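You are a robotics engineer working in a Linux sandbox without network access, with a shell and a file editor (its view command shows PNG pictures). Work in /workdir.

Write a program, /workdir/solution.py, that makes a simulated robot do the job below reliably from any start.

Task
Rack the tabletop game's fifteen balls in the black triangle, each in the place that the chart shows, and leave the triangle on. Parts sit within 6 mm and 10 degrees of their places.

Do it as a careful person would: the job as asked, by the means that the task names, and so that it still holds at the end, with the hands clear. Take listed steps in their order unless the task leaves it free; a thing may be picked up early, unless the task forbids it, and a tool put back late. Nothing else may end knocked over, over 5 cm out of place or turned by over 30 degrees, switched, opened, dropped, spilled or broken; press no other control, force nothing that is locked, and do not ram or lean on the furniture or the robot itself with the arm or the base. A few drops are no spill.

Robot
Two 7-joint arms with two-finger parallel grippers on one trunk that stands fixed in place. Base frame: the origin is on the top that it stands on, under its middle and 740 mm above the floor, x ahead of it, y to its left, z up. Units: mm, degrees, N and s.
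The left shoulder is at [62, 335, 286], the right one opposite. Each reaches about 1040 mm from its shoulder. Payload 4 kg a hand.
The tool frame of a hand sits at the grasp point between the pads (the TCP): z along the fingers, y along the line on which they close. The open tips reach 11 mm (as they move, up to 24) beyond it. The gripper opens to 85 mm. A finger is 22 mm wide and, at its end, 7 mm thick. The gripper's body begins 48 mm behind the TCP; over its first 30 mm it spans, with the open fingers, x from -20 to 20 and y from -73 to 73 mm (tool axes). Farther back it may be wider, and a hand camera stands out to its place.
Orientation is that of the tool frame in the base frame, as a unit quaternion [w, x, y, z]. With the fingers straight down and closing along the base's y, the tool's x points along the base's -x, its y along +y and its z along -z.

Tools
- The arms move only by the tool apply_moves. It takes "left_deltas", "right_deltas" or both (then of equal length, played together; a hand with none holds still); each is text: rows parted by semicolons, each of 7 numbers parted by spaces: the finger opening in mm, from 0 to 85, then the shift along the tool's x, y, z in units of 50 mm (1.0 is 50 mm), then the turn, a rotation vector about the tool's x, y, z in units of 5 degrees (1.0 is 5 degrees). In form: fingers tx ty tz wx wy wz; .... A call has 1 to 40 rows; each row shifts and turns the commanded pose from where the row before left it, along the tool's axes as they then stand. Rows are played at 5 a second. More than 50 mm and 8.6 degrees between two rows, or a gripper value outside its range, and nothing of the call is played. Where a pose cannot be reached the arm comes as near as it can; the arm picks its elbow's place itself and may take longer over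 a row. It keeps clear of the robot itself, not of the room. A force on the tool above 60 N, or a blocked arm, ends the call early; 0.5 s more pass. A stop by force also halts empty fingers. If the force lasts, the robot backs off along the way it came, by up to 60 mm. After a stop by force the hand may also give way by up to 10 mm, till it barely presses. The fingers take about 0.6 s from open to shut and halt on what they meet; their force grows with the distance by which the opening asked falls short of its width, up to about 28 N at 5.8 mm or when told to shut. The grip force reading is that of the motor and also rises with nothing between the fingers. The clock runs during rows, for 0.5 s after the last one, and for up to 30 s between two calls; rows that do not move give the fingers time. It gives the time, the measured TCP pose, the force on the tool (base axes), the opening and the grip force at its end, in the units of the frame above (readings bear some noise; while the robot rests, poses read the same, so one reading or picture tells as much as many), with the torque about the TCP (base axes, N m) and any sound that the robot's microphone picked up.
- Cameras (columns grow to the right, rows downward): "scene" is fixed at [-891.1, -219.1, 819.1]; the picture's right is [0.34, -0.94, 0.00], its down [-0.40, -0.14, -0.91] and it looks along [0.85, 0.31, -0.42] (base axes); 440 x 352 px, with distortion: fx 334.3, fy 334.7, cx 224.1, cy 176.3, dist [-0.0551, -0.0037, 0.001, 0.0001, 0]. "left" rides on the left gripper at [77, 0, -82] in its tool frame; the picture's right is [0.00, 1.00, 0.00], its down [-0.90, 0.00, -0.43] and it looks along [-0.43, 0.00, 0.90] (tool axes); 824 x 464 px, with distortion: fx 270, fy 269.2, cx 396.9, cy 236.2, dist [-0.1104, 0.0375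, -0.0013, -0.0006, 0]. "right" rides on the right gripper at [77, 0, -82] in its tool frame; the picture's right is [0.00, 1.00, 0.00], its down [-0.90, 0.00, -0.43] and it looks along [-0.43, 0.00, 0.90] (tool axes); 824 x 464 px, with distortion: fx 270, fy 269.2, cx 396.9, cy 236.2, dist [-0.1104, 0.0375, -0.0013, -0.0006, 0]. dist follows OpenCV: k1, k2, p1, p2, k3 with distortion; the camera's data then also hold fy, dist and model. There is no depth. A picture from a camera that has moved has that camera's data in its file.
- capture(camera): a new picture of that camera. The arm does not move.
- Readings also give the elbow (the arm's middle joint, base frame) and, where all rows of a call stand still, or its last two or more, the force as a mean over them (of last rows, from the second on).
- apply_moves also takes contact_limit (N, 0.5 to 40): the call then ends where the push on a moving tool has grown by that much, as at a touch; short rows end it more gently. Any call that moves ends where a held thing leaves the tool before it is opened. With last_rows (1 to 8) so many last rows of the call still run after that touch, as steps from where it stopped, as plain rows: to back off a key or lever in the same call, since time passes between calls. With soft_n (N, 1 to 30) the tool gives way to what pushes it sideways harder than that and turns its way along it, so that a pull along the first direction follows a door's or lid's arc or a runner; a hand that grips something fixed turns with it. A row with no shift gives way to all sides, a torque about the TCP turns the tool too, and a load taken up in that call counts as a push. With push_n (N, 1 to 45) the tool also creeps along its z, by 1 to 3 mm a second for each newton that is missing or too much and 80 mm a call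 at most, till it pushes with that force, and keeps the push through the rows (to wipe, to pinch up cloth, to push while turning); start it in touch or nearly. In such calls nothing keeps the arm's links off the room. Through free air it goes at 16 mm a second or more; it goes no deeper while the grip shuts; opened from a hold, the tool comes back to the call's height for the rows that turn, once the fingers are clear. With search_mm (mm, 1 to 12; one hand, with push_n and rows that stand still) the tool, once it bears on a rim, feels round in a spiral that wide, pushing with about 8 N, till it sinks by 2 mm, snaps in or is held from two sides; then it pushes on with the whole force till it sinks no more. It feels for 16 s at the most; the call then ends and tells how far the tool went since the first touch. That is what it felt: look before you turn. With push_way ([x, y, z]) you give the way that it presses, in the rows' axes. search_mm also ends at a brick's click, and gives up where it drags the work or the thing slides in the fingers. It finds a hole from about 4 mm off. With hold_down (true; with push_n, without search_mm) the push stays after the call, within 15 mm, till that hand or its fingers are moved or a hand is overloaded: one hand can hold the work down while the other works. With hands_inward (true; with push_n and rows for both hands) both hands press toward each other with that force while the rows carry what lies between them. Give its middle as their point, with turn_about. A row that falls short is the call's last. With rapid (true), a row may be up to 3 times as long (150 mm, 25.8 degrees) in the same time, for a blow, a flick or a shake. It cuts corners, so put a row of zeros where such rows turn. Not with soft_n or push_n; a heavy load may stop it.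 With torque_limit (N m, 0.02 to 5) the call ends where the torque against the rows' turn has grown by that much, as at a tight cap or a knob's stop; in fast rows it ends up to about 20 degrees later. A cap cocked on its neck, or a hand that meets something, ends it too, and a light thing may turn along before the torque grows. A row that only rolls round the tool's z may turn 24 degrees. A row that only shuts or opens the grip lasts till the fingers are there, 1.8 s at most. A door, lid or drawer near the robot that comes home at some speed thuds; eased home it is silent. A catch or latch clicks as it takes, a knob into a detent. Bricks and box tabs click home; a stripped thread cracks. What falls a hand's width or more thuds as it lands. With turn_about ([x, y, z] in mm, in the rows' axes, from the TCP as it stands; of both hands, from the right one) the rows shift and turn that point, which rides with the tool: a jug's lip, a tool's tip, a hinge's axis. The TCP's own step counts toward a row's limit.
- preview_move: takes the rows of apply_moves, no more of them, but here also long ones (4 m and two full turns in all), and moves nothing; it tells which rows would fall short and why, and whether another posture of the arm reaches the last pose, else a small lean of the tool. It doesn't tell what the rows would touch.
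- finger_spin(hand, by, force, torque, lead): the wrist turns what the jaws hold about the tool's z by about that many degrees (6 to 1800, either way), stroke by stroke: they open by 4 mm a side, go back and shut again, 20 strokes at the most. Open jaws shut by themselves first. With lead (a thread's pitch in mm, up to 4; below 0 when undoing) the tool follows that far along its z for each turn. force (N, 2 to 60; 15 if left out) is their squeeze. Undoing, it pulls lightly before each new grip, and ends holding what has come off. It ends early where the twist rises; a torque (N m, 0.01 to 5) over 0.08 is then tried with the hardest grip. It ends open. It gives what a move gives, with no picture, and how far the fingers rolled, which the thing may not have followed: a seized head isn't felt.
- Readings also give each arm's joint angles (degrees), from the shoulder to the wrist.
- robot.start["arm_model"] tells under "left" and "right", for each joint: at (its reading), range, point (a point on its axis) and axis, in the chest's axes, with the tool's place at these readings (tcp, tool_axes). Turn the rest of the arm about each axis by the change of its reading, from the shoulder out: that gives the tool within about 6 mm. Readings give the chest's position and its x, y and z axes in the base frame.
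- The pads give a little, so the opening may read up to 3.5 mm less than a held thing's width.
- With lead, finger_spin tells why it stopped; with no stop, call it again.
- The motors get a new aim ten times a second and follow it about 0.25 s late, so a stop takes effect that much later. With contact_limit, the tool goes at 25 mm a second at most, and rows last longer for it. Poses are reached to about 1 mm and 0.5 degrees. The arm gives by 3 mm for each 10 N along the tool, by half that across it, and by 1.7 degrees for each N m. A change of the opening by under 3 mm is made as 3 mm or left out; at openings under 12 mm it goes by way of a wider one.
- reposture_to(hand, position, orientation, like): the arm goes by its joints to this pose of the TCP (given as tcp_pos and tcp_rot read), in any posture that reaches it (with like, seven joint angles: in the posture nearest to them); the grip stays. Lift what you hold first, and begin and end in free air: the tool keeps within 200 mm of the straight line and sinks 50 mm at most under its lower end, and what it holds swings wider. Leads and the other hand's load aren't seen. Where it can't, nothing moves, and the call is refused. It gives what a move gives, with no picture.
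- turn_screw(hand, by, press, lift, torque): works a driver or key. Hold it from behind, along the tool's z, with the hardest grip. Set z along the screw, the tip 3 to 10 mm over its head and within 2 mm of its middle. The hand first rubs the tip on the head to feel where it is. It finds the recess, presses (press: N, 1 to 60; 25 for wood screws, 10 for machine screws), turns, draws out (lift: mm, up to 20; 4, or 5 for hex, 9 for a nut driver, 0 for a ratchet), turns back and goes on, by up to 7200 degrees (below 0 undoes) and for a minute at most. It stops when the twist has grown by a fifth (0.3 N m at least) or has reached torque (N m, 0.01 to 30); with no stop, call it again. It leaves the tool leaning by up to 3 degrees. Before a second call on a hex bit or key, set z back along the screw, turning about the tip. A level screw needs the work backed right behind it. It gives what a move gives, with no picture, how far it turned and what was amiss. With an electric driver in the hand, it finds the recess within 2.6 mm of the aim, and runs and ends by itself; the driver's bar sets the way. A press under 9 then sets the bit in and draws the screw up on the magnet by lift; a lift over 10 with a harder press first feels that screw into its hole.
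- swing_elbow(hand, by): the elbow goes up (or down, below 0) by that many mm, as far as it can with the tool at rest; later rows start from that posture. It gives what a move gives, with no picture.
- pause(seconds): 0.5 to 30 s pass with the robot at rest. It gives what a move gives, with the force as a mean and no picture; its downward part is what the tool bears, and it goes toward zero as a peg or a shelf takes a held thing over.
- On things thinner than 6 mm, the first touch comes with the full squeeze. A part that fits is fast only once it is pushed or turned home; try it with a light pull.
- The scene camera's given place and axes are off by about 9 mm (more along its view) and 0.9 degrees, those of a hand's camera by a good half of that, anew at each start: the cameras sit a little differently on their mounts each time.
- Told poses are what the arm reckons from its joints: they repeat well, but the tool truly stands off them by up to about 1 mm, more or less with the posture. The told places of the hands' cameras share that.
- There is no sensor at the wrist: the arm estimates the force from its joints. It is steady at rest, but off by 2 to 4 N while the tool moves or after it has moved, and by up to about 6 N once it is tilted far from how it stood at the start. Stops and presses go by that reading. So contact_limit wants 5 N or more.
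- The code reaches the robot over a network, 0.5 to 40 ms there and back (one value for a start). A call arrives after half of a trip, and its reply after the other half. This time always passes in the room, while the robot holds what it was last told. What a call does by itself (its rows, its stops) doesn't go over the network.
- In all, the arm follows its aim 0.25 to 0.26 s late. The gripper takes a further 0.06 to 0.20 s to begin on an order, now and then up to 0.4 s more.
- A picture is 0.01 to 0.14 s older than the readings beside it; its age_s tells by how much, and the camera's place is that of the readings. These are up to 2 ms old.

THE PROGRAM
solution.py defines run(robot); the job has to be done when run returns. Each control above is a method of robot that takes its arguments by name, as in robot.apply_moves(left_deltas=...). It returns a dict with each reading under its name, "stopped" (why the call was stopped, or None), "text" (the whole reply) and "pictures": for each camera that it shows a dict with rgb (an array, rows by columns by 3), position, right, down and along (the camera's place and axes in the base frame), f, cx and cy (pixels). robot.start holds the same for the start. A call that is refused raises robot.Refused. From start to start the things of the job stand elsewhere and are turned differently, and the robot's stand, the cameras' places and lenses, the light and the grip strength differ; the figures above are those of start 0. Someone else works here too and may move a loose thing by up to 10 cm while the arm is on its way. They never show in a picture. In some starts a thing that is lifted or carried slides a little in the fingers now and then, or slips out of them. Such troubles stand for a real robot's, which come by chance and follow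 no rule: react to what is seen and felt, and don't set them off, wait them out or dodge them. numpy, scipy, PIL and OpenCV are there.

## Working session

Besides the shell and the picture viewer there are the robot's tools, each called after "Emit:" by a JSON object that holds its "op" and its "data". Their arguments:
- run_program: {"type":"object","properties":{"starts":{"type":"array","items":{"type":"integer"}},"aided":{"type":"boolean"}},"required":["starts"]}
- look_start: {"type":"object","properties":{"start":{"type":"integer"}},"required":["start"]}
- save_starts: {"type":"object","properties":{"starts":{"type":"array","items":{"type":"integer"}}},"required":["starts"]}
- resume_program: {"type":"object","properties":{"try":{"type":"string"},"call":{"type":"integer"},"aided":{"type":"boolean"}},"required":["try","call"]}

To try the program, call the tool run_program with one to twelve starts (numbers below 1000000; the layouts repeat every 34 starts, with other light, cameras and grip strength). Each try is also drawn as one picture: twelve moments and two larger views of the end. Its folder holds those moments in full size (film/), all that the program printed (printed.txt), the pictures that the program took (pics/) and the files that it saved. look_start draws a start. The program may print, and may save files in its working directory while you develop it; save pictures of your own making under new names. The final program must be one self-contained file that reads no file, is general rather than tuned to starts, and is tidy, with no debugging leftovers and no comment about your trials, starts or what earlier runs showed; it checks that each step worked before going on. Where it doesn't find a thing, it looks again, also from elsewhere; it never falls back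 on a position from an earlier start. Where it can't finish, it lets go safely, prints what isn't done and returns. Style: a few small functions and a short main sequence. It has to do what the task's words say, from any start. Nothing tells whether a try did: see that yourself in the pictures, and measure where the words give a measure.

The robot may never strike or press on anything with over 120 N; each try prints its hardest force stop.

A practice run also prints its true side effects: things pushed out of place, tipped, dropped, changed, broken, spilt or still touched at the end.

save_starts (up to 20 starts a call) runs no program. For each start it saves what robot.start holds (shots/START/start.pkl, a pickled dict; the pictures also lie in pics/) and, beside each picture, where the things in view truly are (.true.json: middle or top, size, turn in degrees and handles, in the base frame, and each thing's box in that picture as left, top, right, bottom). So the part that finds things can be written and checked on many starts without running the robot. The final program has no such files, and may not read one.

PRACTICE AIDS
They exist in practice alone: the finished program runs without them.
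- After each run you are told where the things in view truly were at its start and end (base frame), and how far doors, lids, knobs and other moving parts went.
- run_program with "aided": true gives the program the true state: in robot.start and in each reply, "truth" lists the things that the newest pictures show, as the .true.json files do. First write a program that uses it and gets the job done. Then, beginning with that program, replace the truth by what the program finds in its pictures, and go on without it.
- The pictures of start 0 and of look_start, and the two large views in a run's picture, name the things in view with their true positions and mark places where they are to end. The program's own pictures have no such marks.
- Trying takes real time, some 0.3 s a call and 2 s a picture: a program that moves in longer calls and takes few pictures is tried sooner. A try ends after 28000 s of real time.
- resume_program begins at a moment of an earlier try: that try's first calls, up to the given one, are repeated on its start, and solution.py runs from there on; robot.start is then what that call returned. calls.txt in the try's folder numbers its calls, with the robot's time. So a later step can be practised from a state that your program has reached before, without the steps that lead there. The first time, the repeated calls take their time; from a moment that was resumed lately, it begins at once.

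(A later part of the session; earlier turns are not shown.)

View /tmp/r0.png

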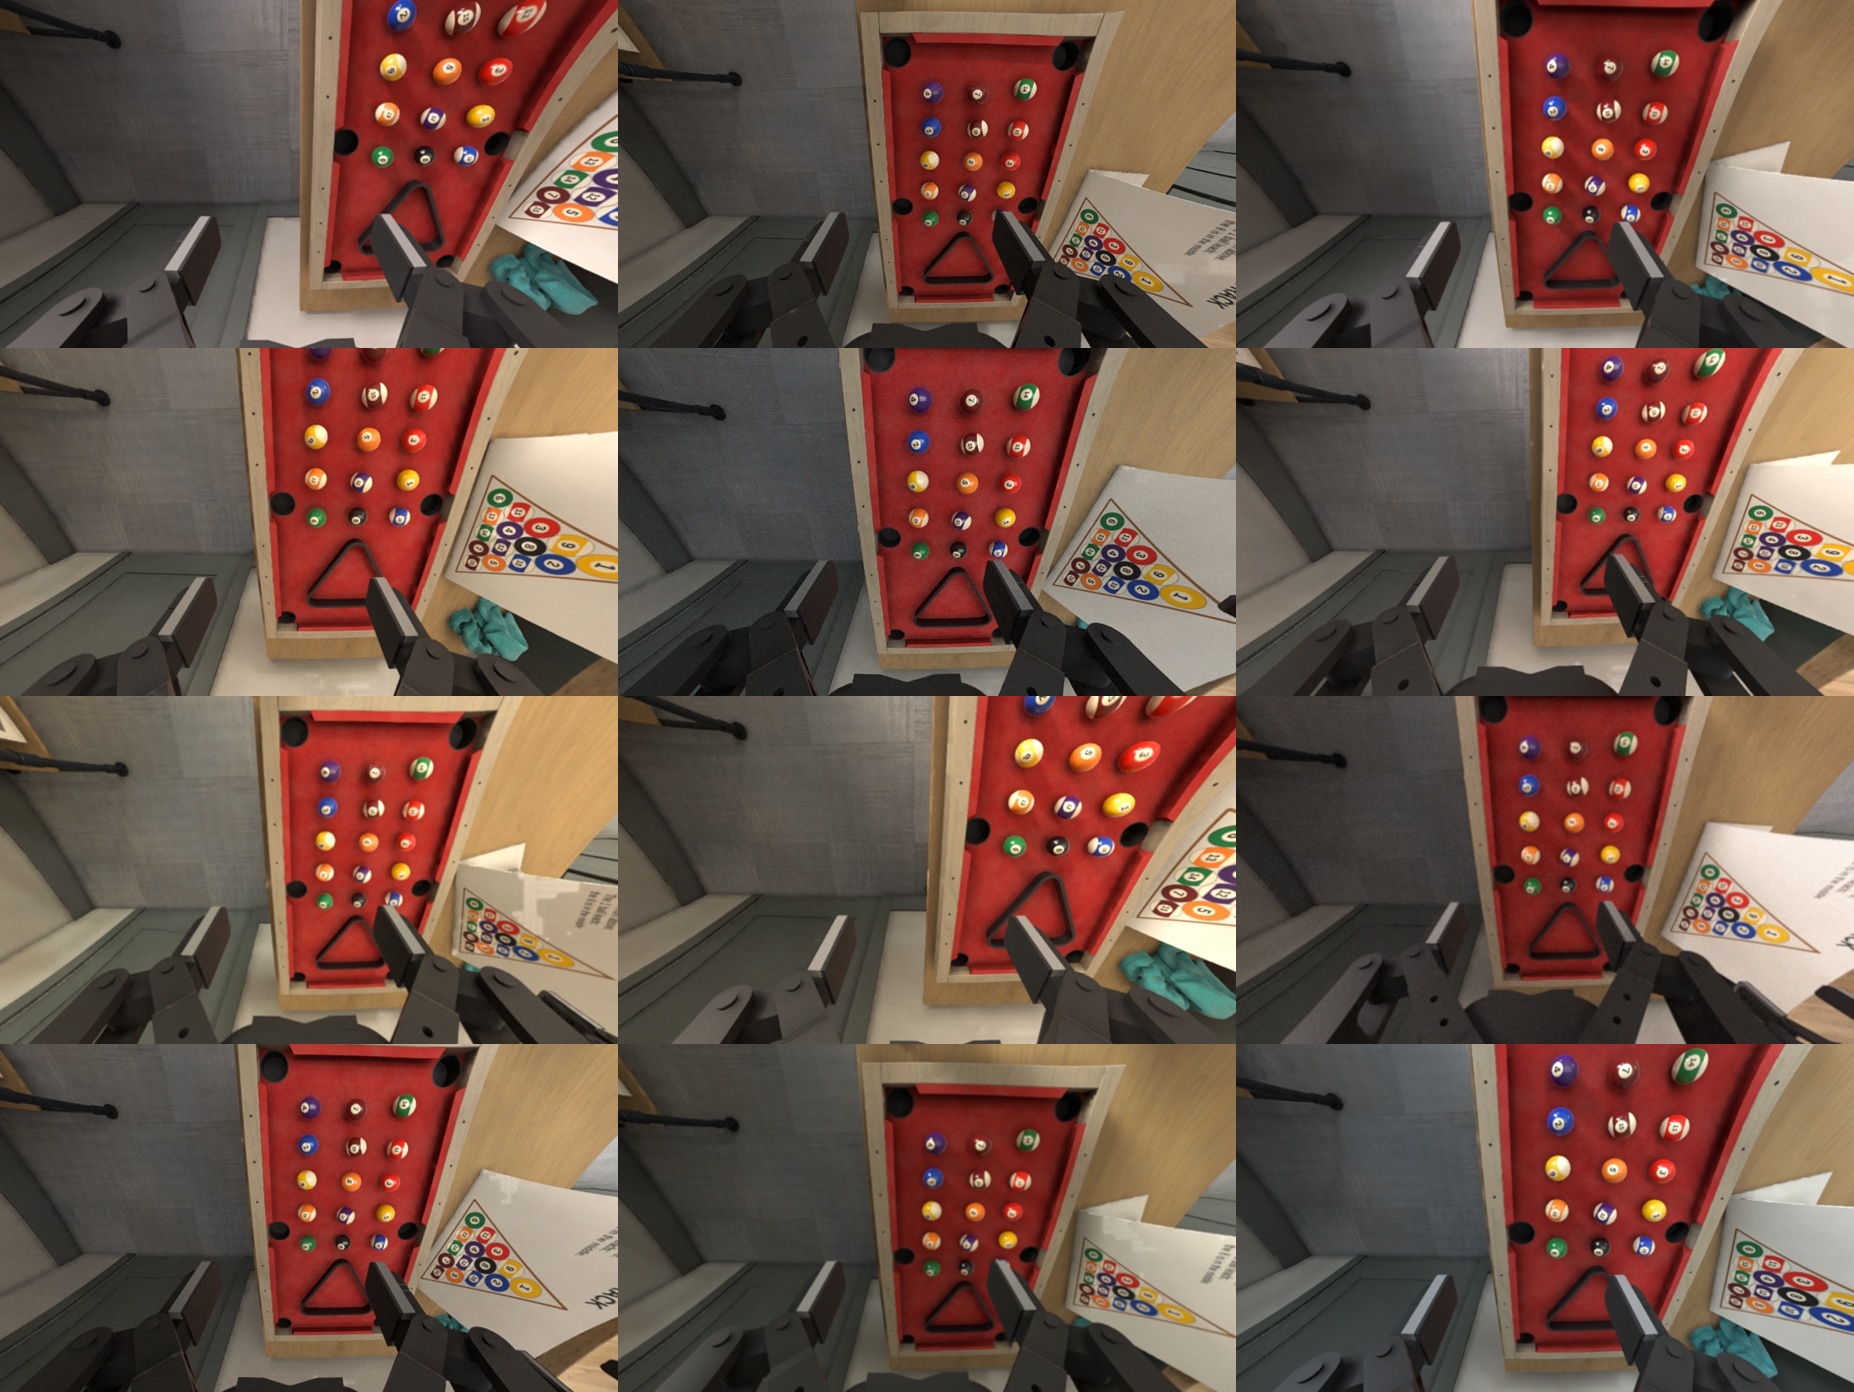

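View /tmp/l0.png

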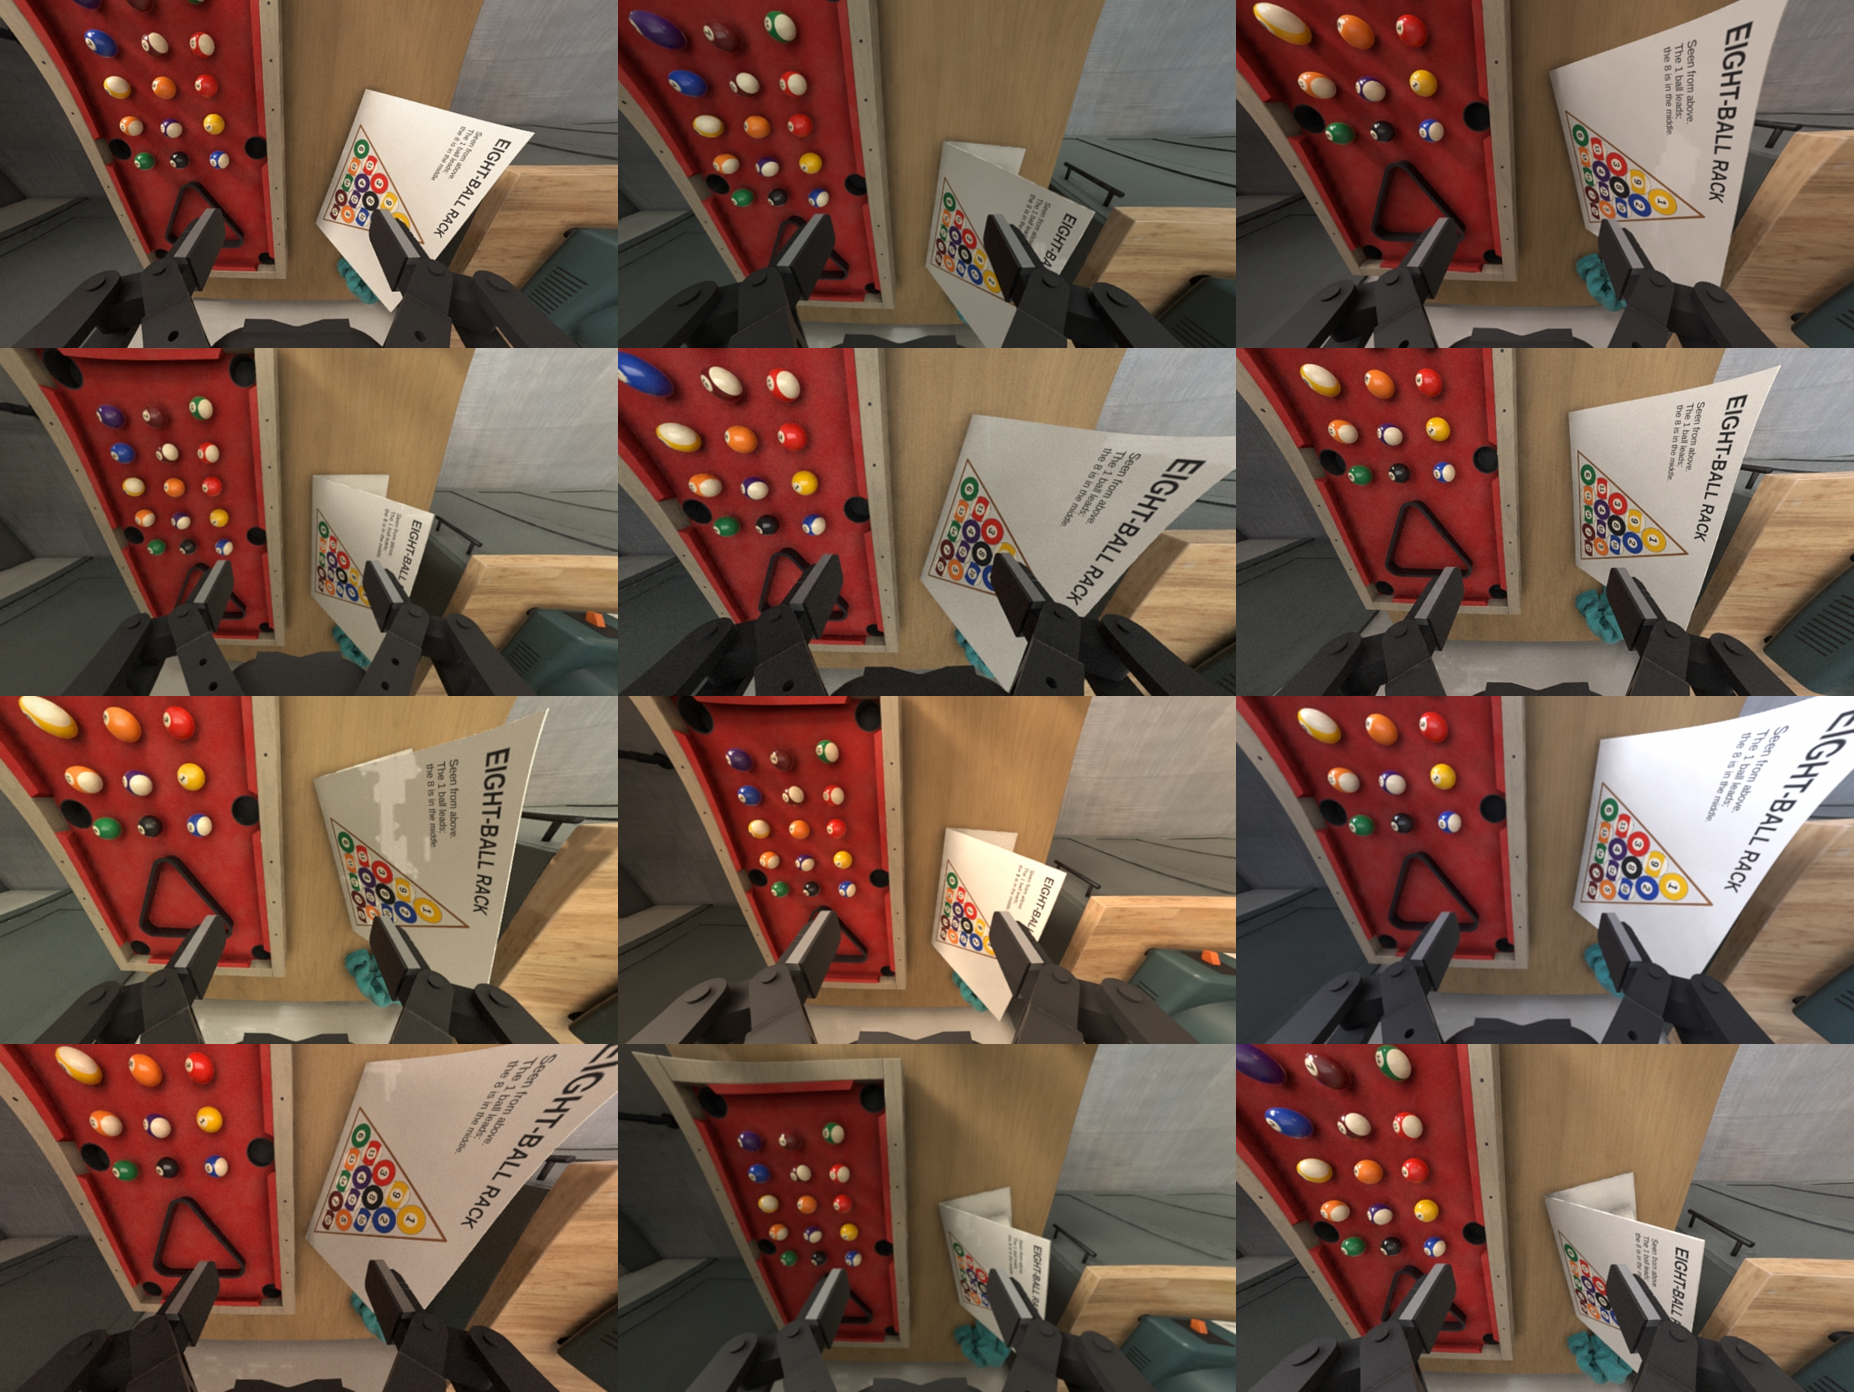

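View /tmp/s0.png

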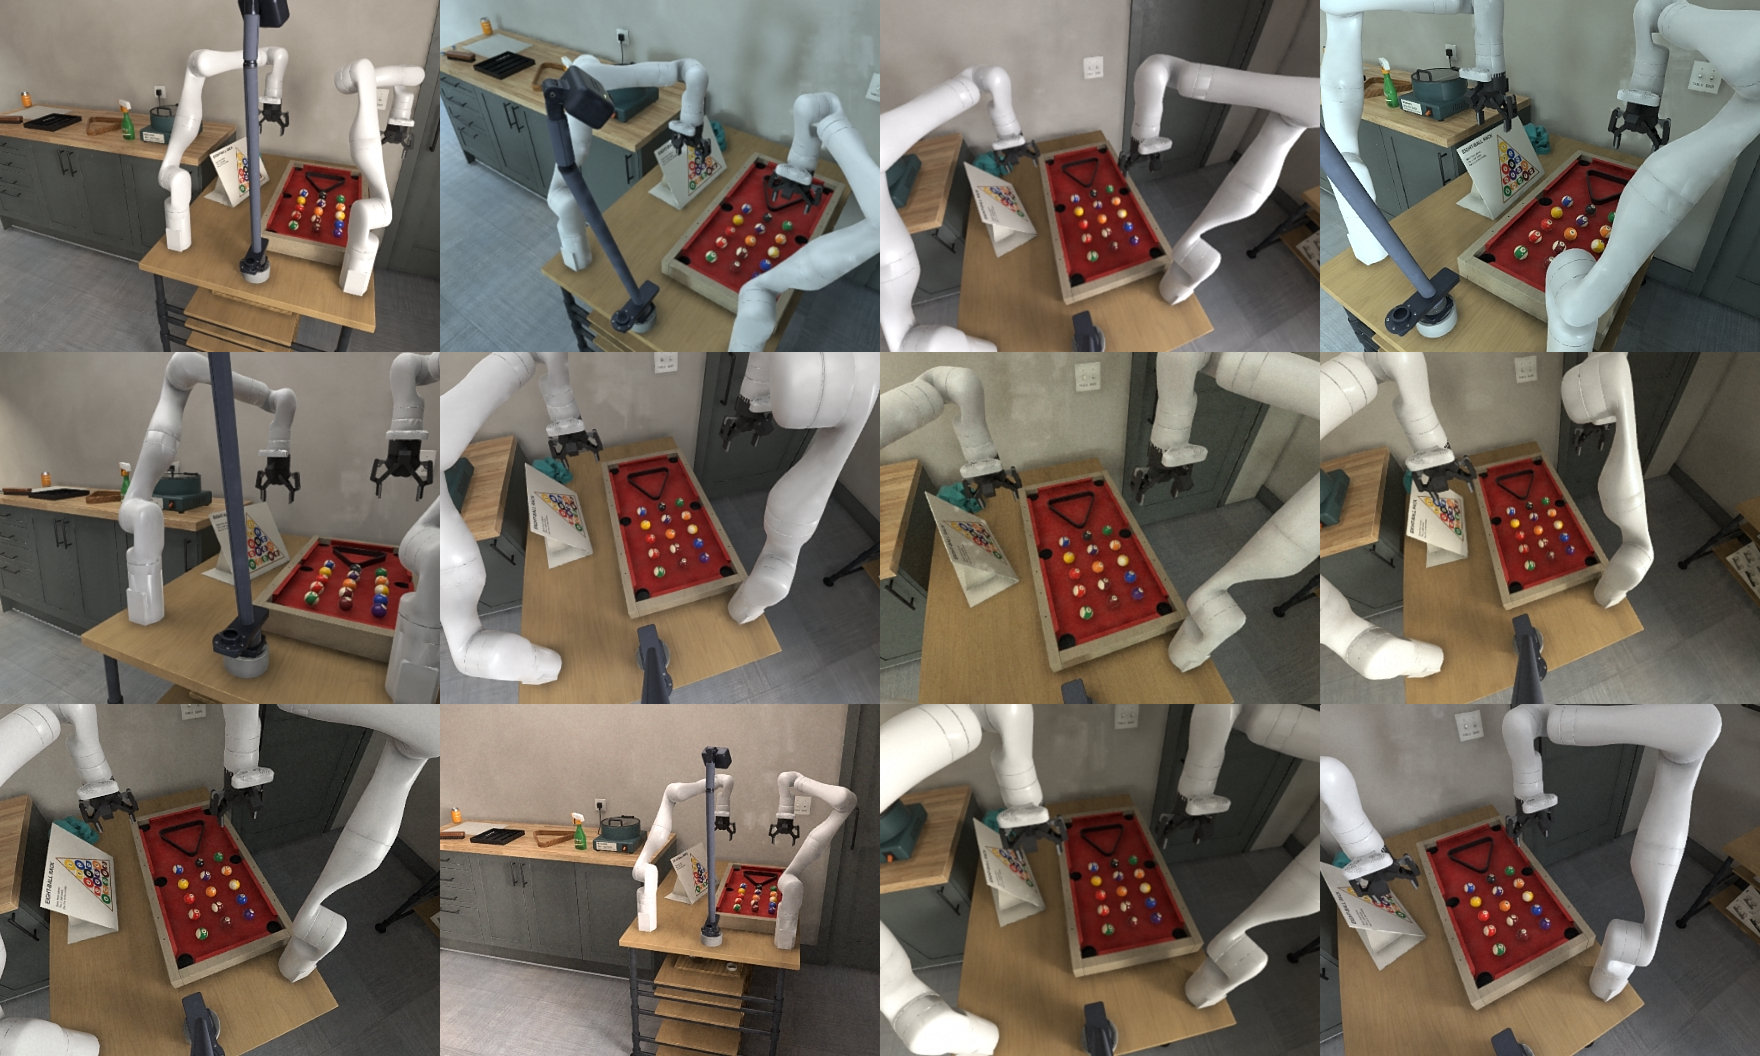

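```bash
cd /workdir; python3 - <<'E'
import json,pickle
names={}
for s in range(34):
    for c in ['scene','left','right']:
        j=json.load(open(f'shots/{s}/pics/000_{c}.true.json'))
        for th in j['things']:
            names.setdefault(th['name'],[]).append((s,c,th))
        if set(j)-{'time_s','things'}: print(j.keys())
for n,v in names.items():
    print(n,len(v))
    if 'ball' not in n: print(v[0])
for s in range(0,34,3):
    d=pickle.load(open(f'shots/{s}/start.pkl','rb'))
    for c in ['left','right']:
        p=d['pictures'][c]
        print(s,c,p['rgb'].shape,p['f'],p['fy'],p['cx'],p['cy'],p['dist'],p['model'],(p['position']-d[c+'_tcp_pos']).round(1),p['along'])
from PIL import Image
a=Image.open('shots/8/pics/000_left.png').crop((450,0,824,330)).resize((374*3,330*3),Image.LANCZOS).rotate(90,expand=True)
a.save('/tmp/a.png')
a=Image.open('shots/8/pics/000_left.png').crop((100,0,400,360)).resize((300*3,360*3),Image.LANCZOS)
a.save('/tmp/b.png')
E
```

```text
mini one ball 102
mini nine ball 102
mini two ball 102
mini three ball 102
mini eight ball 102
mini ten ball 102
mini eleven ball 102
mini four ball 102
mini twelve ball 102
mini five ball 102
mini six ball 102
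mini thirteen ball 102
mini fourteen ball 102
mini seven ball 102
mini fifteen ball 102
rack chart 69
(0, 'scene', {'name': 'rack chart', 'centre': [590.0, 257.0, 120.0], 'size': [360.0, 178.0, 239.0], 'yaw': -15.0, 'tilt': 0, 'foot_top_z': [0.0, 239.0], 'box': [204, 136, 269, 208]})
tabletop pool game 33
(3, 'scene', {'name': 'tabletop pool game', 'centre': [510.0, -165.0, 38.0], 'size': [760.0, 420.0, 76.0], 'yaw': 0.0, 'tilt': 0, 'foot_top_z': [0.0, 76.0], 'box': [136, 150, 320, 350]})
0 left (464, 824, 3) 270.0 269.2 396.9 236.2 [-0.1104  0.0375 -0.0013 -0.0006  0.    ] radial [-77.   -0.6  81.4] [ 0.4293 -0.0012 -0.9032]
0 right (464, 824, 3) 270.0 269.2 396.9 236.2 [-0.1104  0.0375 -0.0013 -0.0006  0.    ] radial [-76.4   0.   81.6] [ 4.309e-01 -5.000e-04 -9.024e-01]
3 left (464, 824, 3) 270.0 269.2 396.9 236.2 [-0.1104  0.0375 -0.0013 -0.0006  0.    ] radial [-76.7   0.3  81.3] [ 4.302e-01 -5.000e-04 -9.028e-01]
3 right (464, 824, 3) 270.0 269.2 396.9 236.2 [-0.1104  0.0375 -0.0013 -0.0006  0.    ] radial [-77.4  -0.1  81.4] [ 4.317e-01 -5.000e-04 -9.020e-01]
6 left (464, 824, 3) 270.0 269.2 396.9 236.2 [-0.1104  0.0375 -0.0013 -0.0006  0.    ] radial [-77.   -0.1  81.7] [ 4.299e-01  3.000e-04 -9.029e-01]
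6 right (464, 824, 3) 270.0 269.2 396.9 236.2 [-0.1104  0.0375 -0.0013 -0.0006  0.    ] radial [-77.1  -0.2  81.9] [ 4.293e-01 -1.000e-04 -9.032e-01]
9 left (464, 824, 3) 270.0 269.2 396.9 236.2 [-0.1104  0.0375 -0.0013 -0.0006  0.    ] radial [-77.3  -0.6  81.3] [ 4.306e-01  7.000e-04 -9.026e-01]
9 right (464, 824, 3) 270.0 269.2 396.9 236.2 [-0.1104  0.0375 -0.0013 -0.0006  0.    ] radial [-76.4  -0.2  82. ] [ 4.312e-01  1.000e-04 -9.023e-01]
12 left (464, 824, 3) 270.0 269.2 396.9 236.2 [-0.1104  0.0375 -0.0013 -0.0006  0.    ] radial [-76.7   0.5  81.6] [ 4.306e-01  8.000e-04 -9.025e-01]
12 right (464, 824, 3) 270.0 269.2 396.9 236.2 [-0.1104  0.0375 -0.0013 -0.0006  0.    ] radial [-77.6  -0.3  81.3] [ 4.323e-01 -8.000e-04 -9.018e-01]
15 left (464, 824, 3) 270.0 269.2 396.9 236.2 [-0.1104  0.0375 -0.0013 -0.0006  0.    ] radial [-76.3  -0.5  81.8] [ 0.4288 -0.0014 -0.9034]
15 right (464, 824, 3) 270.0 269.2 396.9 236.2 [-0.1104  0.0375 -0.0013 -0.0006  0.    ] radial [-77.    0.5  81.4] [ 0.4295 -0.0015 -0.9031]
18 left (464, 824, 3) 270.0 269.2 396.9 236.2 [-0.1104  0.0375 -0.0013 -0.0006  0.    ] radial [-76.5   0.2  81.5] [ 0.4309 -0.0019 -0.9024]
18 right (464, 824, 3) 270.0 269.2 396.9 236.2 [-0.1104  0.0375 -0.0013 -0.0006  0.    ] radial [-77.4   0.2  81.5] [ 4.316e-01 -5.000e-04 -9.021e-01]
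21 left (464, 824, 3) 270.0 269.2 396.9 236.2 [-0.1104  0.0375 -0.0013 -0.0006  0.    ] radial [-77.3   0.2  81.7] [ 0.4294  0.0016 -0.9031]
21 right (464, 824, 3) 270.0 269.2 396.9 236.2 [-0.1104  0.0375 -0.0013 -0.0006  0.    ] radial [-76.7  -0.8  81.7] [ 0.4309  0.001  -0.9024]
24 left (464, 824, 3) 270.0 269.2 396.9 236.2 [-0.1104  0.0375 -0.0013 -0.0006  0.    ] radial [-77.2  -0.1  81.5] [ 0.4305 -0.0011 -0.9026]
24 right (464, 824, 3) 270.0 269.2 396.9 236.2 [-0.1104  0.0375 -0.0013 -0.0006  0.    ] radial [-76.7  -0.6  81.6] [ 4.302e-01 -4.000e-04 -9.028e-01]
27 left (464, 824, 3) 270.0 269.2 396.9 236.2 [-0.1104  0.0375 -0.0013 -0.0006  0.    ] radial [-76.8  -0.1  81.3] [ 4.325e-01 -1.000e-04 -9.017e-01]
27 right (464, 824, 3) 270.0 269.2 396.9 236.2 [-0.1104  0.0375 -0.0013 -0.0006  0.    ] radial [-77.3   0.5  81.4] [ 4.325e-01  3.000e-04 -9.016e-01]
30 left (464, 824, 3) 270.0 269.2 396.9 236.2 [-0.1104  0.0375 -0.0013 -0.0006  0.    ] radial [-76.4  -0.2  81.4] [ 4.299e-01 -4.000e-04 -9.029e-01]
30 right (464, 824, 3) 270.0 269.2 396.9 236.2 [-0.1104  0.0375 -0.0013 -0.0006  0.    ] radial [-77.    0.3  81.5] [ 4.315e-01 -2.000e-04 -9.021e-01]
33 left (464, 824, 3) 270.0 269.2 396.9 236.2 [-0.1104  0.0375 -0.0013 -0.0006  0.    ] radial [-76.3   0.   81.6] [ 0.4302 -0.0016 -0.9027]
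33 right (464, 824, 3) 270.0 269.2 396.9 236.2 [-0.1104  0.0375 -0.0013 -0.0006  0.    ] radial [-77.6   0.4  81.7] [ 4.309e-01 -8.000e-04 -9.024e-01]
```

View /tmp/a.png

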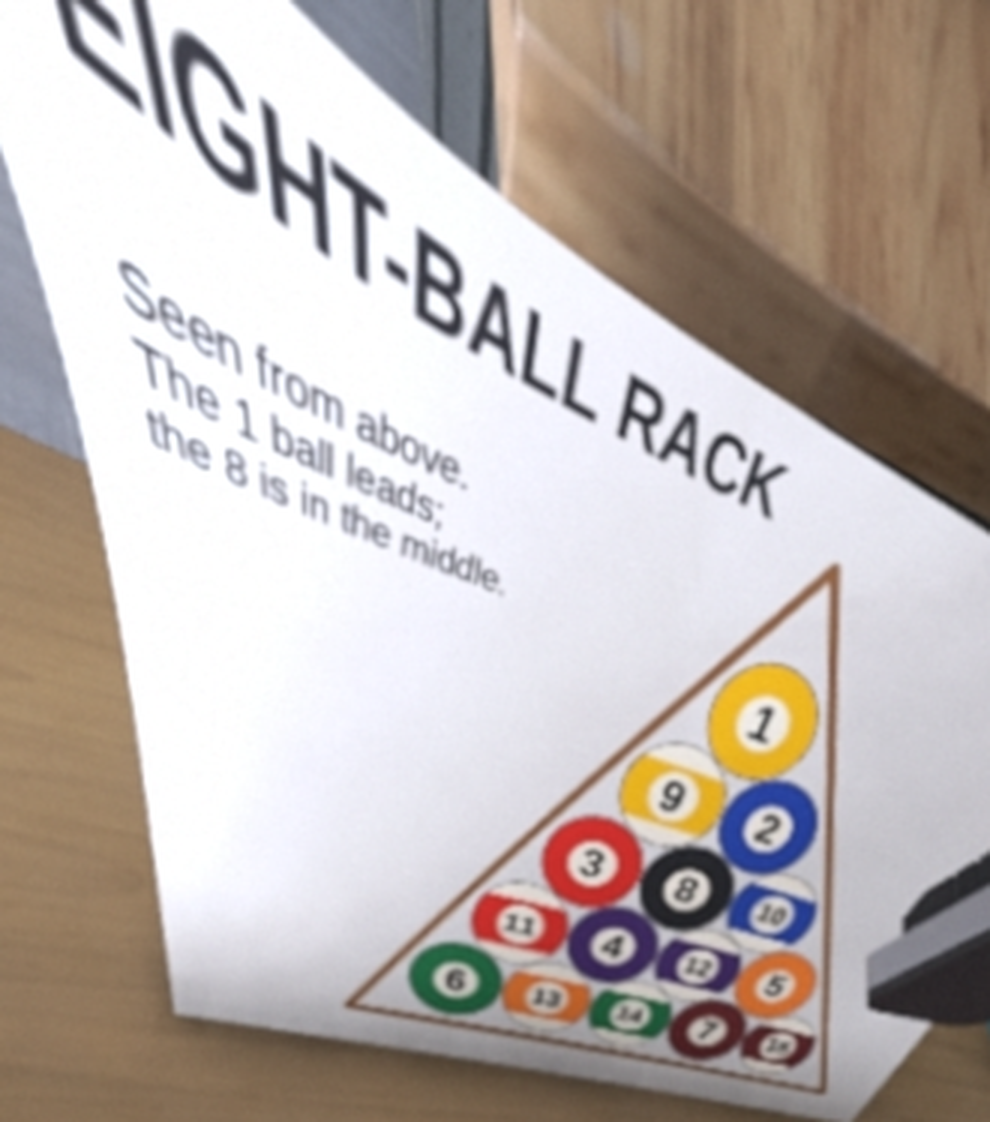

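View /tmp/b.png

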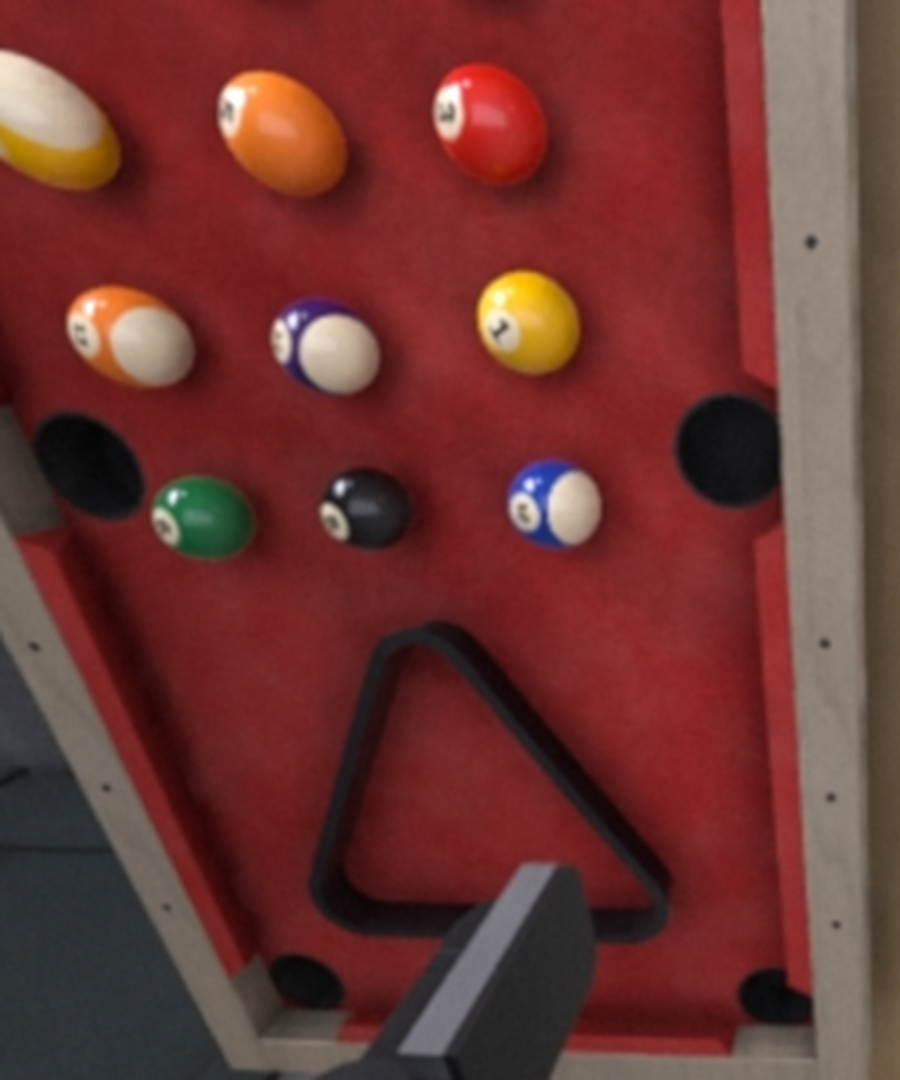

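```bash
cd /workdir; mkdir -p dev; cat > dev/geo.py <<'E'
import numpy as np, cv2, pickle, json
def project(p,P):
    P=np.asarray(P,float); d=P-p['position']
    z=d@p['along']; x=d@p['right']/z; y=d@p['down']/z
    k1,k2,p1,p2,k3=p['dist']; r=x*x+y*y; g=1+k1*r+k2*r*r+k3*r**3
    return np.stack([p['f']*(x*g+2*p1*x*y+p2*(r+2*x*x))+p['cx'], p['fy']*(y*g+p1*(r+2*y*y)+2*p2*x*y)+p['cy']],-1)
def rect(p,z,x0,x1,y0,y1,s=1.0):
    # rows: x from x1 (top) to x0 ; cols: y from y1 (left) to y0
    xs=np.arange(x1,x0,-1/s); ys=np.arange(y1,y0,-1/s)
    X,Y=np.meshgrid(xs,ys,indexing='ij')
    uv=project(p,np.stack([X,Y,np.full_like(X,z)],-1)).astype(np.float32)
    return cv2.remap(p['rgb'],uv[...,0],uv[...,1],cv2.INTER_CUBIC)
def grid(im,x0,x1,y0,y1,s,step=50):
    im=im.copy()
    for x in range(int(np.ceil(x0/step))*step,int(x1),step):
        r=int((x1-x)*s); cv2.line(im,(0,r),(im.shape[1],r),(0,255,255),1); cv2.putText(im,str(x),(2,r-2),0,0.4,(255,255,0),1)
    for y in range(int(np.ceil(y0/step))*step,int(y1),step):
        c=int((y1-y)*s); cv2.line(im,(c,0),(c,im.shape[0]),(0,255,255),1); cv2.putText(im,str(y),(c+2,12),0,0.4,(255,255,0),1)
    return im
def load(s): return pickle.load(open(f'/workdir/shots/{s}/start.pkl','rb'))
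E
python3 - <<'E'
import sys; sys.path.insert(0,'dev')
from geo import *
from PIL import Image
ims=[]
for s,c in [(8,'left'),(3,'right'),(11,'right')]:
    p=load(s)['pictures'][c]
    ims.append(grid(rect(p,50,100,960,-400,70,1.3),100,960,-400,70,1.3))
Image.fromarray(np.hstack(ims)).save('/tmp/a.png')
E
```

```text
(no output)
```

View /tmp/a.png

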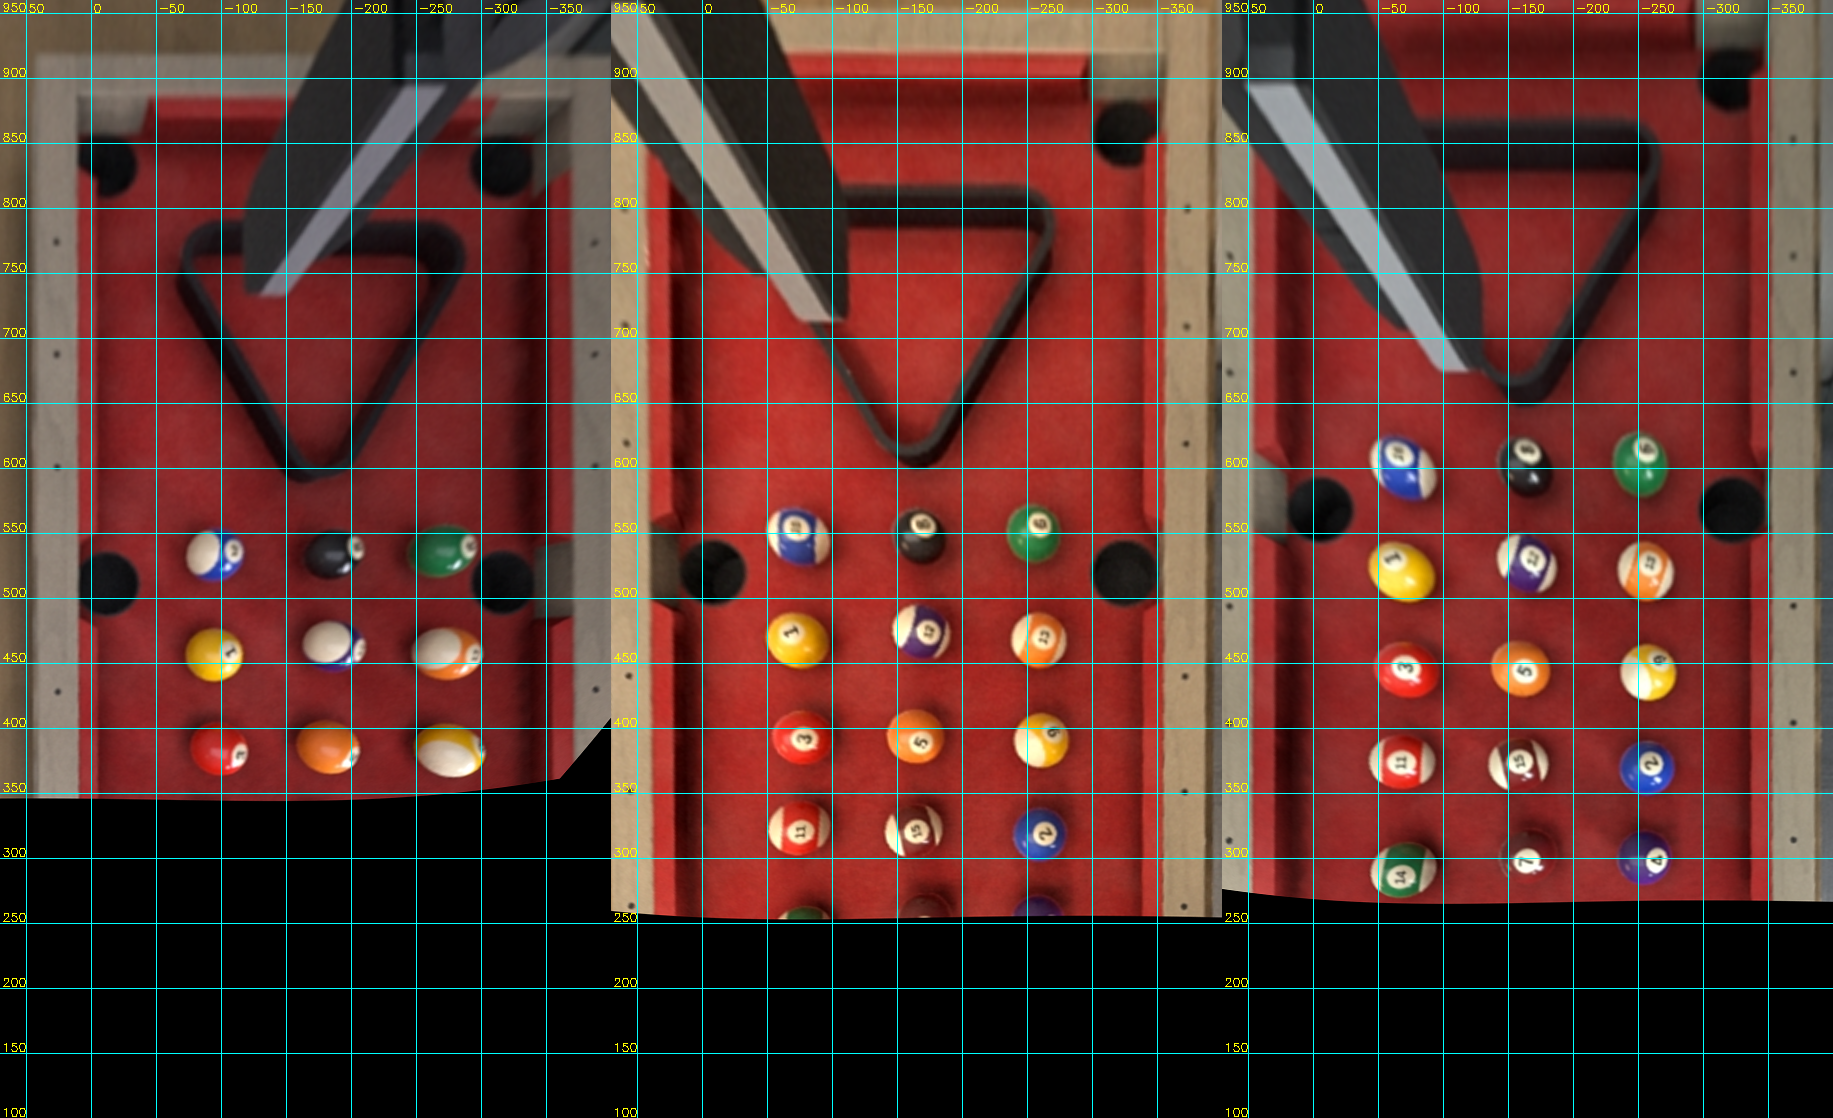

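```bash
cd /workdir; cat > dev/base.py <<'E'
import numpy as np, pickle, time
from scipy.spatial.transform import Rotation as Rot
def pose(r,h):
    q=r[h+'_tcp_rot']; return np.array(r[h+'_tcp_pos'],float), Rot.from_quat([q[1],q[2],q[3],q[0]])
DOWN=Rot.from_matrix(np.diag([-1.,1,-1]))
def ori(yaw=0,lean=0,az=0):
    """yaw about vertical; then fingers lean by `lean` toward azimuth az"""
    a=np.radians(az)
    return Rot.from_rotvec(np.radians(lean)*np.array([np.sin(a),-np.cos(a),0]))*Rot.from_euler('z',yaw,degrees=True)*DOWN
def rows(p0,R0,p1,R1,w,step=45,turn=8):
    rv=(R0.inv()*R1).as_rotvec()
    n=max(1,int(np.ceil(max(np.linalg.norm(p1-p0)/step,np.degrees(np.linalg.norm(rv))/turn))))
    out=[]
    for i in range(n):
        R=R0*Rot.from_rotvec(rv*i/n)
        out.append([w,*(R.inv().apply((p1-p0)/n)/50),*(np.degrees(rv)/n/5)])
    return out
def txt(rs): return ';'.join(' '.join(f'{v:.4f}' for v in r) for r in rs)
class Arm:
    def __init__(s,robot,h='right'):
        s.robot=robot; s.h=h; s.r=robot.start; s.w=85; s.log=[]
    def pose(s): return pose(s.r,s.h)
    def play(s,rs,**k):
        for i in range(0,len(rs),40):
            s.r=s.robot.apply_moves(**{s.h+'_deltas':txt(rs[i:i+40])},**k)
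            if s.r['stopped']: print('STOP',s.r['stopped']); break
        return s.r
    def go(s,p,R=None,w=None,step=45,hold=0,**k):
        p0,R0=s.pose(); R=R0 if R is None else R
        if w is not None: s.w=w
        s.play(rows(p0,R0,np.array(p,float),R,s.w,step)+[[s.w,0,0,0,0,0,0]]*hold,**k)
        p1,R1=s.pose()
        print('go',np.round(p,1),'err',np.round(p1-p,1),round(np.degrees((R.inv()*R1).magnitude()),2),'w',s.r[s.h+'_width'],'F',s.r[s.h+'_force'],'t',s.r['clock'],'J',s.r[s.h+'_joint angles'])
    def grip(s,w,n=1):
        s.w=w; s.play([[w,0,0,0,0,0,0]]*n); print('grip',w,s.r[s.h+'_width'],s.r[s.h+'_finger_force'],s.r[s.h+'_force'],s.r['clock'])
    def shot(s,tag='',cam=None):
        cam=cam or s.h
        r=s.robot.capture(camera=cam)
        s.log.append(dict(tag=tag,pic=r['pictures'][cam],truth=r.get('truth'),r={k:v for k,v in s.r.items() if k not in('pictures',)}))
        return r
    def save(s): pickle.dump(s.log,open('log.pkl','wb'))
NAMES='one two three four five six seven eight nine ten eleven twelve thirteen fourteen fifteen'.split()
def balls(truth):
    if isinstance(truth,dict): truth=truth.get('things',truth)
    return {NAMES.index(t['name'].split()[1])+1:np.array(t['centre']) for t in truth if t['name'].endswith(' ball')}
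E
cat > dev/e1.py <<'E'
import os
def run(robot):
    print(os.getcwd()); print(robot.start.keys()); print(str(robot.start.get('truth'))[:600])
    a=Arm(robot)
    t=time.time()
    a.go([400,-165,300],ori())
    print(time.time()-t, a.r.keys(), list(a.r.get('pictures',{}).keys())); print(a.r['text'])
    t=time.time(); r=a.shot('a'); print(time.time()-t, r.keys()); print(r['text']); print(str(r.get('truth'))[:3000])
    p0,R0=a.pose()
    for p,R in [([805,-89,75],ori()),([805,-89,75],ori(0,10,18)),([805,-89,75],ori(0,15,18)),([805,-89,75],ori(0,20,18)),([755,-89,75],ori()),([805,-241,75],ori()),([805,-89,180],ori(0,20,18)),([805,-89,75],ori(170,20,18)),([805,-89,75],ori(-170,20,18))]:
        r=robot.preview_move(right_deltas=txt(rows(p0,R0,np.array(p,float),R,85,200,30)))
        print(p,r['text'])
    a.go([400,-165,200],ori(0,-25)); a.shot('b')
    a.go([560,-165,200],ori(0,-25)); a.shot('c')
    a.go([640,-165,200],ori(0,0)); a.shot('d')
    a.go([690,-165,140],ori(0,10)); a.shot('e')
    a.go([690,-165,200],ori(90,10)); a.shot('f')
    a.go([690,-165,200],ori(170,20)); a.shot('g')
    a.grip(40); a.shot('h')
    a.grip(0); a.shot('i')
    a.save()
E
cat dev/base.py dev/e1.py > solution.py
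```

```text
(no output)
```

Emit:
{"op": "run_program", "data": {"starts": [1], "aided": true}}

```text
start 1: the program ran to its end; ended at 12 s after 27 calls; force stops 0; side effects: none; picture: runs/004_start1/film.png
truly, at the start (base frame, mm): mini one ball middle [505.0, -85.0, 69.0], turned 26.0 degrees; mini nine ball middle [434.0, -259.0, 69.0], turned 32.0 degrees; mini two ball middle [367.0, -258.0, 69.0], turned 34.0 degrees; mini three ball middle [436.0, -89.0, 69.0], turned -9.0 degrees; mini eight ball middle [578.0, -173.0, 69.0], turned 17.0 degrees; mini ten ball middle [579.0, -86.0, 69.0], turned -4.0 degrees; mini eleven ball middle [371.0, -86.0, 69.0], turned -4.0 degrees; mini four ball middle [304.0, -256.0, 69.0], turned 5.0 degrees; mini twelve ball middle [511.0, -173.0, 69.0], turned -18.0 degrees; mini five ball middle [437.0, -169.0, 69.0], turned -29.0 degrees; mini six ball middle [581.0, -253.0, 69.0], turned -3.0 degrees; mini thirteen ball middle [506.0, -257.0, 69.0], turned -17.0 degrees; mini fourteen ball middle [295.0, -87.0, 69.0], turned -9.0 degrees; mini seven ball middle [305.0, -174.0, 69.0], turned -1.0 degrees; mini fifteen ball middle [370.0, -167.0, 69.0], turned 15.0 degrees; rack chart middle [671.0, 236.0, 120.0], turned -5.0 degrees
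truly, at the end (base frame, mm): mini one ball middle [505.0, -85.0, 69.0], turned 26.0 degrees; mini nine ball middle [434.0, -259.0, 69.0], turned 32.0 degrees; mini two ball middle [367.0, -258.0, 69.0], turned 34.0 degrees; mini three ball middle [436.0, -89.0, 69.0], turned -9.0 degrees; mini eight ball middle [578.0, -173.0, 69.0], turned 17.0 degrees; mini ten ball middle [579.0, -86.0, 69.0], turned -4.0 degrees; mini eleven ball middle [371.0, -86.0, 69.0], turned -4.0 degrees; mini four ball middle [304.0, -256.0, 69.0], turned 5.0 degrees; mini twelve ball middle [511.0, -173.0, 69.0], turned -18.0 degrees; mini five ball middle [437.0, -169.0, 69.0], turned -29.0 degrees; mini six ball middle [581.0, -253.0, 69.0], turned -3.0 degrees; mini thirteen ball middle [506.0, -257.0, 69.0], turned -17.0 degrees; mini fourteen ball middle [295.0, -87.0, 69.0], turned -9.0 degrees; mini seven ball middle [305.0, -174.0, 69.0], turned -1.0 degrees; mini fifteen ball middle [370.0, -167.0, 69.0], turned 15.0 degrees; black triangle middle [728.0, -165.0, 62.0], turned 90.0 degrees
es)
[805, -89, 75] right hand would fall short: row 3 (row 3: joint 1 at its end (1 is at the shoulder); short by 102.0 mm and 2.0 degrees; another posture of the arm reaches the last pose)
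[805, -89, 75] right hand would fall short: row 3 (row 3: joint 1 at its end (1 is at the shoulder); short by 64.0 mm and 2.0 degrees; another posture of the arm reaches the last pose)
[805, -89, 75] right hand would fall short: row 3 (row 3: joint 1 at its end (1 is at the shoulder); short by 19.0 mm and 1.0 degrees; another posture of the arm reaches the last pose)
[755, -89, 75] right hand would fall short: row 3 (row 3: joint 1 at its end (1 is at the shoulder); short by 111.0 mm and 0.0 degrees; no clear posture reaches the last pose from here; it does with the tool turned by [11.0, -11.0, 0.0] degrees about the base axes)
[805, -241, 75] right hand would fall short: row 3 (row 3: joint 1 at its end (1 is at the shoulder); short by 47.0 mm and 0.0 degrees; no clear posture reaches the last pose from here; it does with the tool turned by [0.0, -15.0, 0.0] degrees about the base axes)
[805, -89, 180] right hand would fall short: row 3 (row 3: joint 1 at its end (1 is at the shoulder); short by 46.0 mm and 2.0 degrees; another posture of the arm reaches the last pose)
[805, -89, 75] right hand would fall short: row 3, 4, 5, 6 (row 3: joint 7 at its end (1 is at the shoulder); short by 39.0 mm and 14.0 degrees; another posture of the arm reaches the last pose)
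[805, -89, 75] right hand would fall short: row 6 (row 6: joint 1 at its end (1 is at the shoulder); short by 11.0 mm and 4.0 degrees; another posture of the arm reaches the last pose)
go [ 400 -165  200] err [-0.1  0.2 -0.4] 0.04 w 85.2 F [1.2, -0.3, 1.2] t 2.8 J [160.3, -51.5, 108.8, 89.4, 28.9, 89.6, 124.8]
go [ 560 -165  200] err [-0.5 -0.4  0.9] 0.12 w 85.2 F [0.3, 1.2, 1.0] t 4.2 J [174.5, -64.4, 115.8, 46.7, 39.0, 110.7, 141.6]
go [ 640 -165  200] err [ 0.8  0.1 -0.4] 0.2 w 85.2 F [-1.3, 0.3, 1.1] t 5.5 J [170.0, -57.1, 116.0, 60.1, 49.0, 87.1, 138.8]
go [ 690 -165  140] err [0.3 0.3 0.4] 0.1 w 85.2 F [-0.9, -2.2, 0.1] t 6.5 J [169.2, -59.7, 119.7, 67.2, 57.3, 71.3, 134.1]
go [ 690 -165  200] err [ -1.5  -0.3 -28.3] 41.77 w 85.2 F [0.0, -0.5, 0.9] t 9.2 J [167.6, -79.5, 74.0, 65.6, 95.4, 102.8, 175.4]
go [ 690 -165  200] err [ -1.4  -0.4 -28. ] 122.0 w 85.2 F [0.1, -0.7, 0.9] t 9.9 J [167.6, -79.4, 74.0, 65.5, 95.4, 102.8, 175.4]
grip 40 40.4 0.1 [0.1, -0.5, 0.9] 11.0
grip 0 0.0 29.2 [0.2, -0.5, 0.8] 12.1
```

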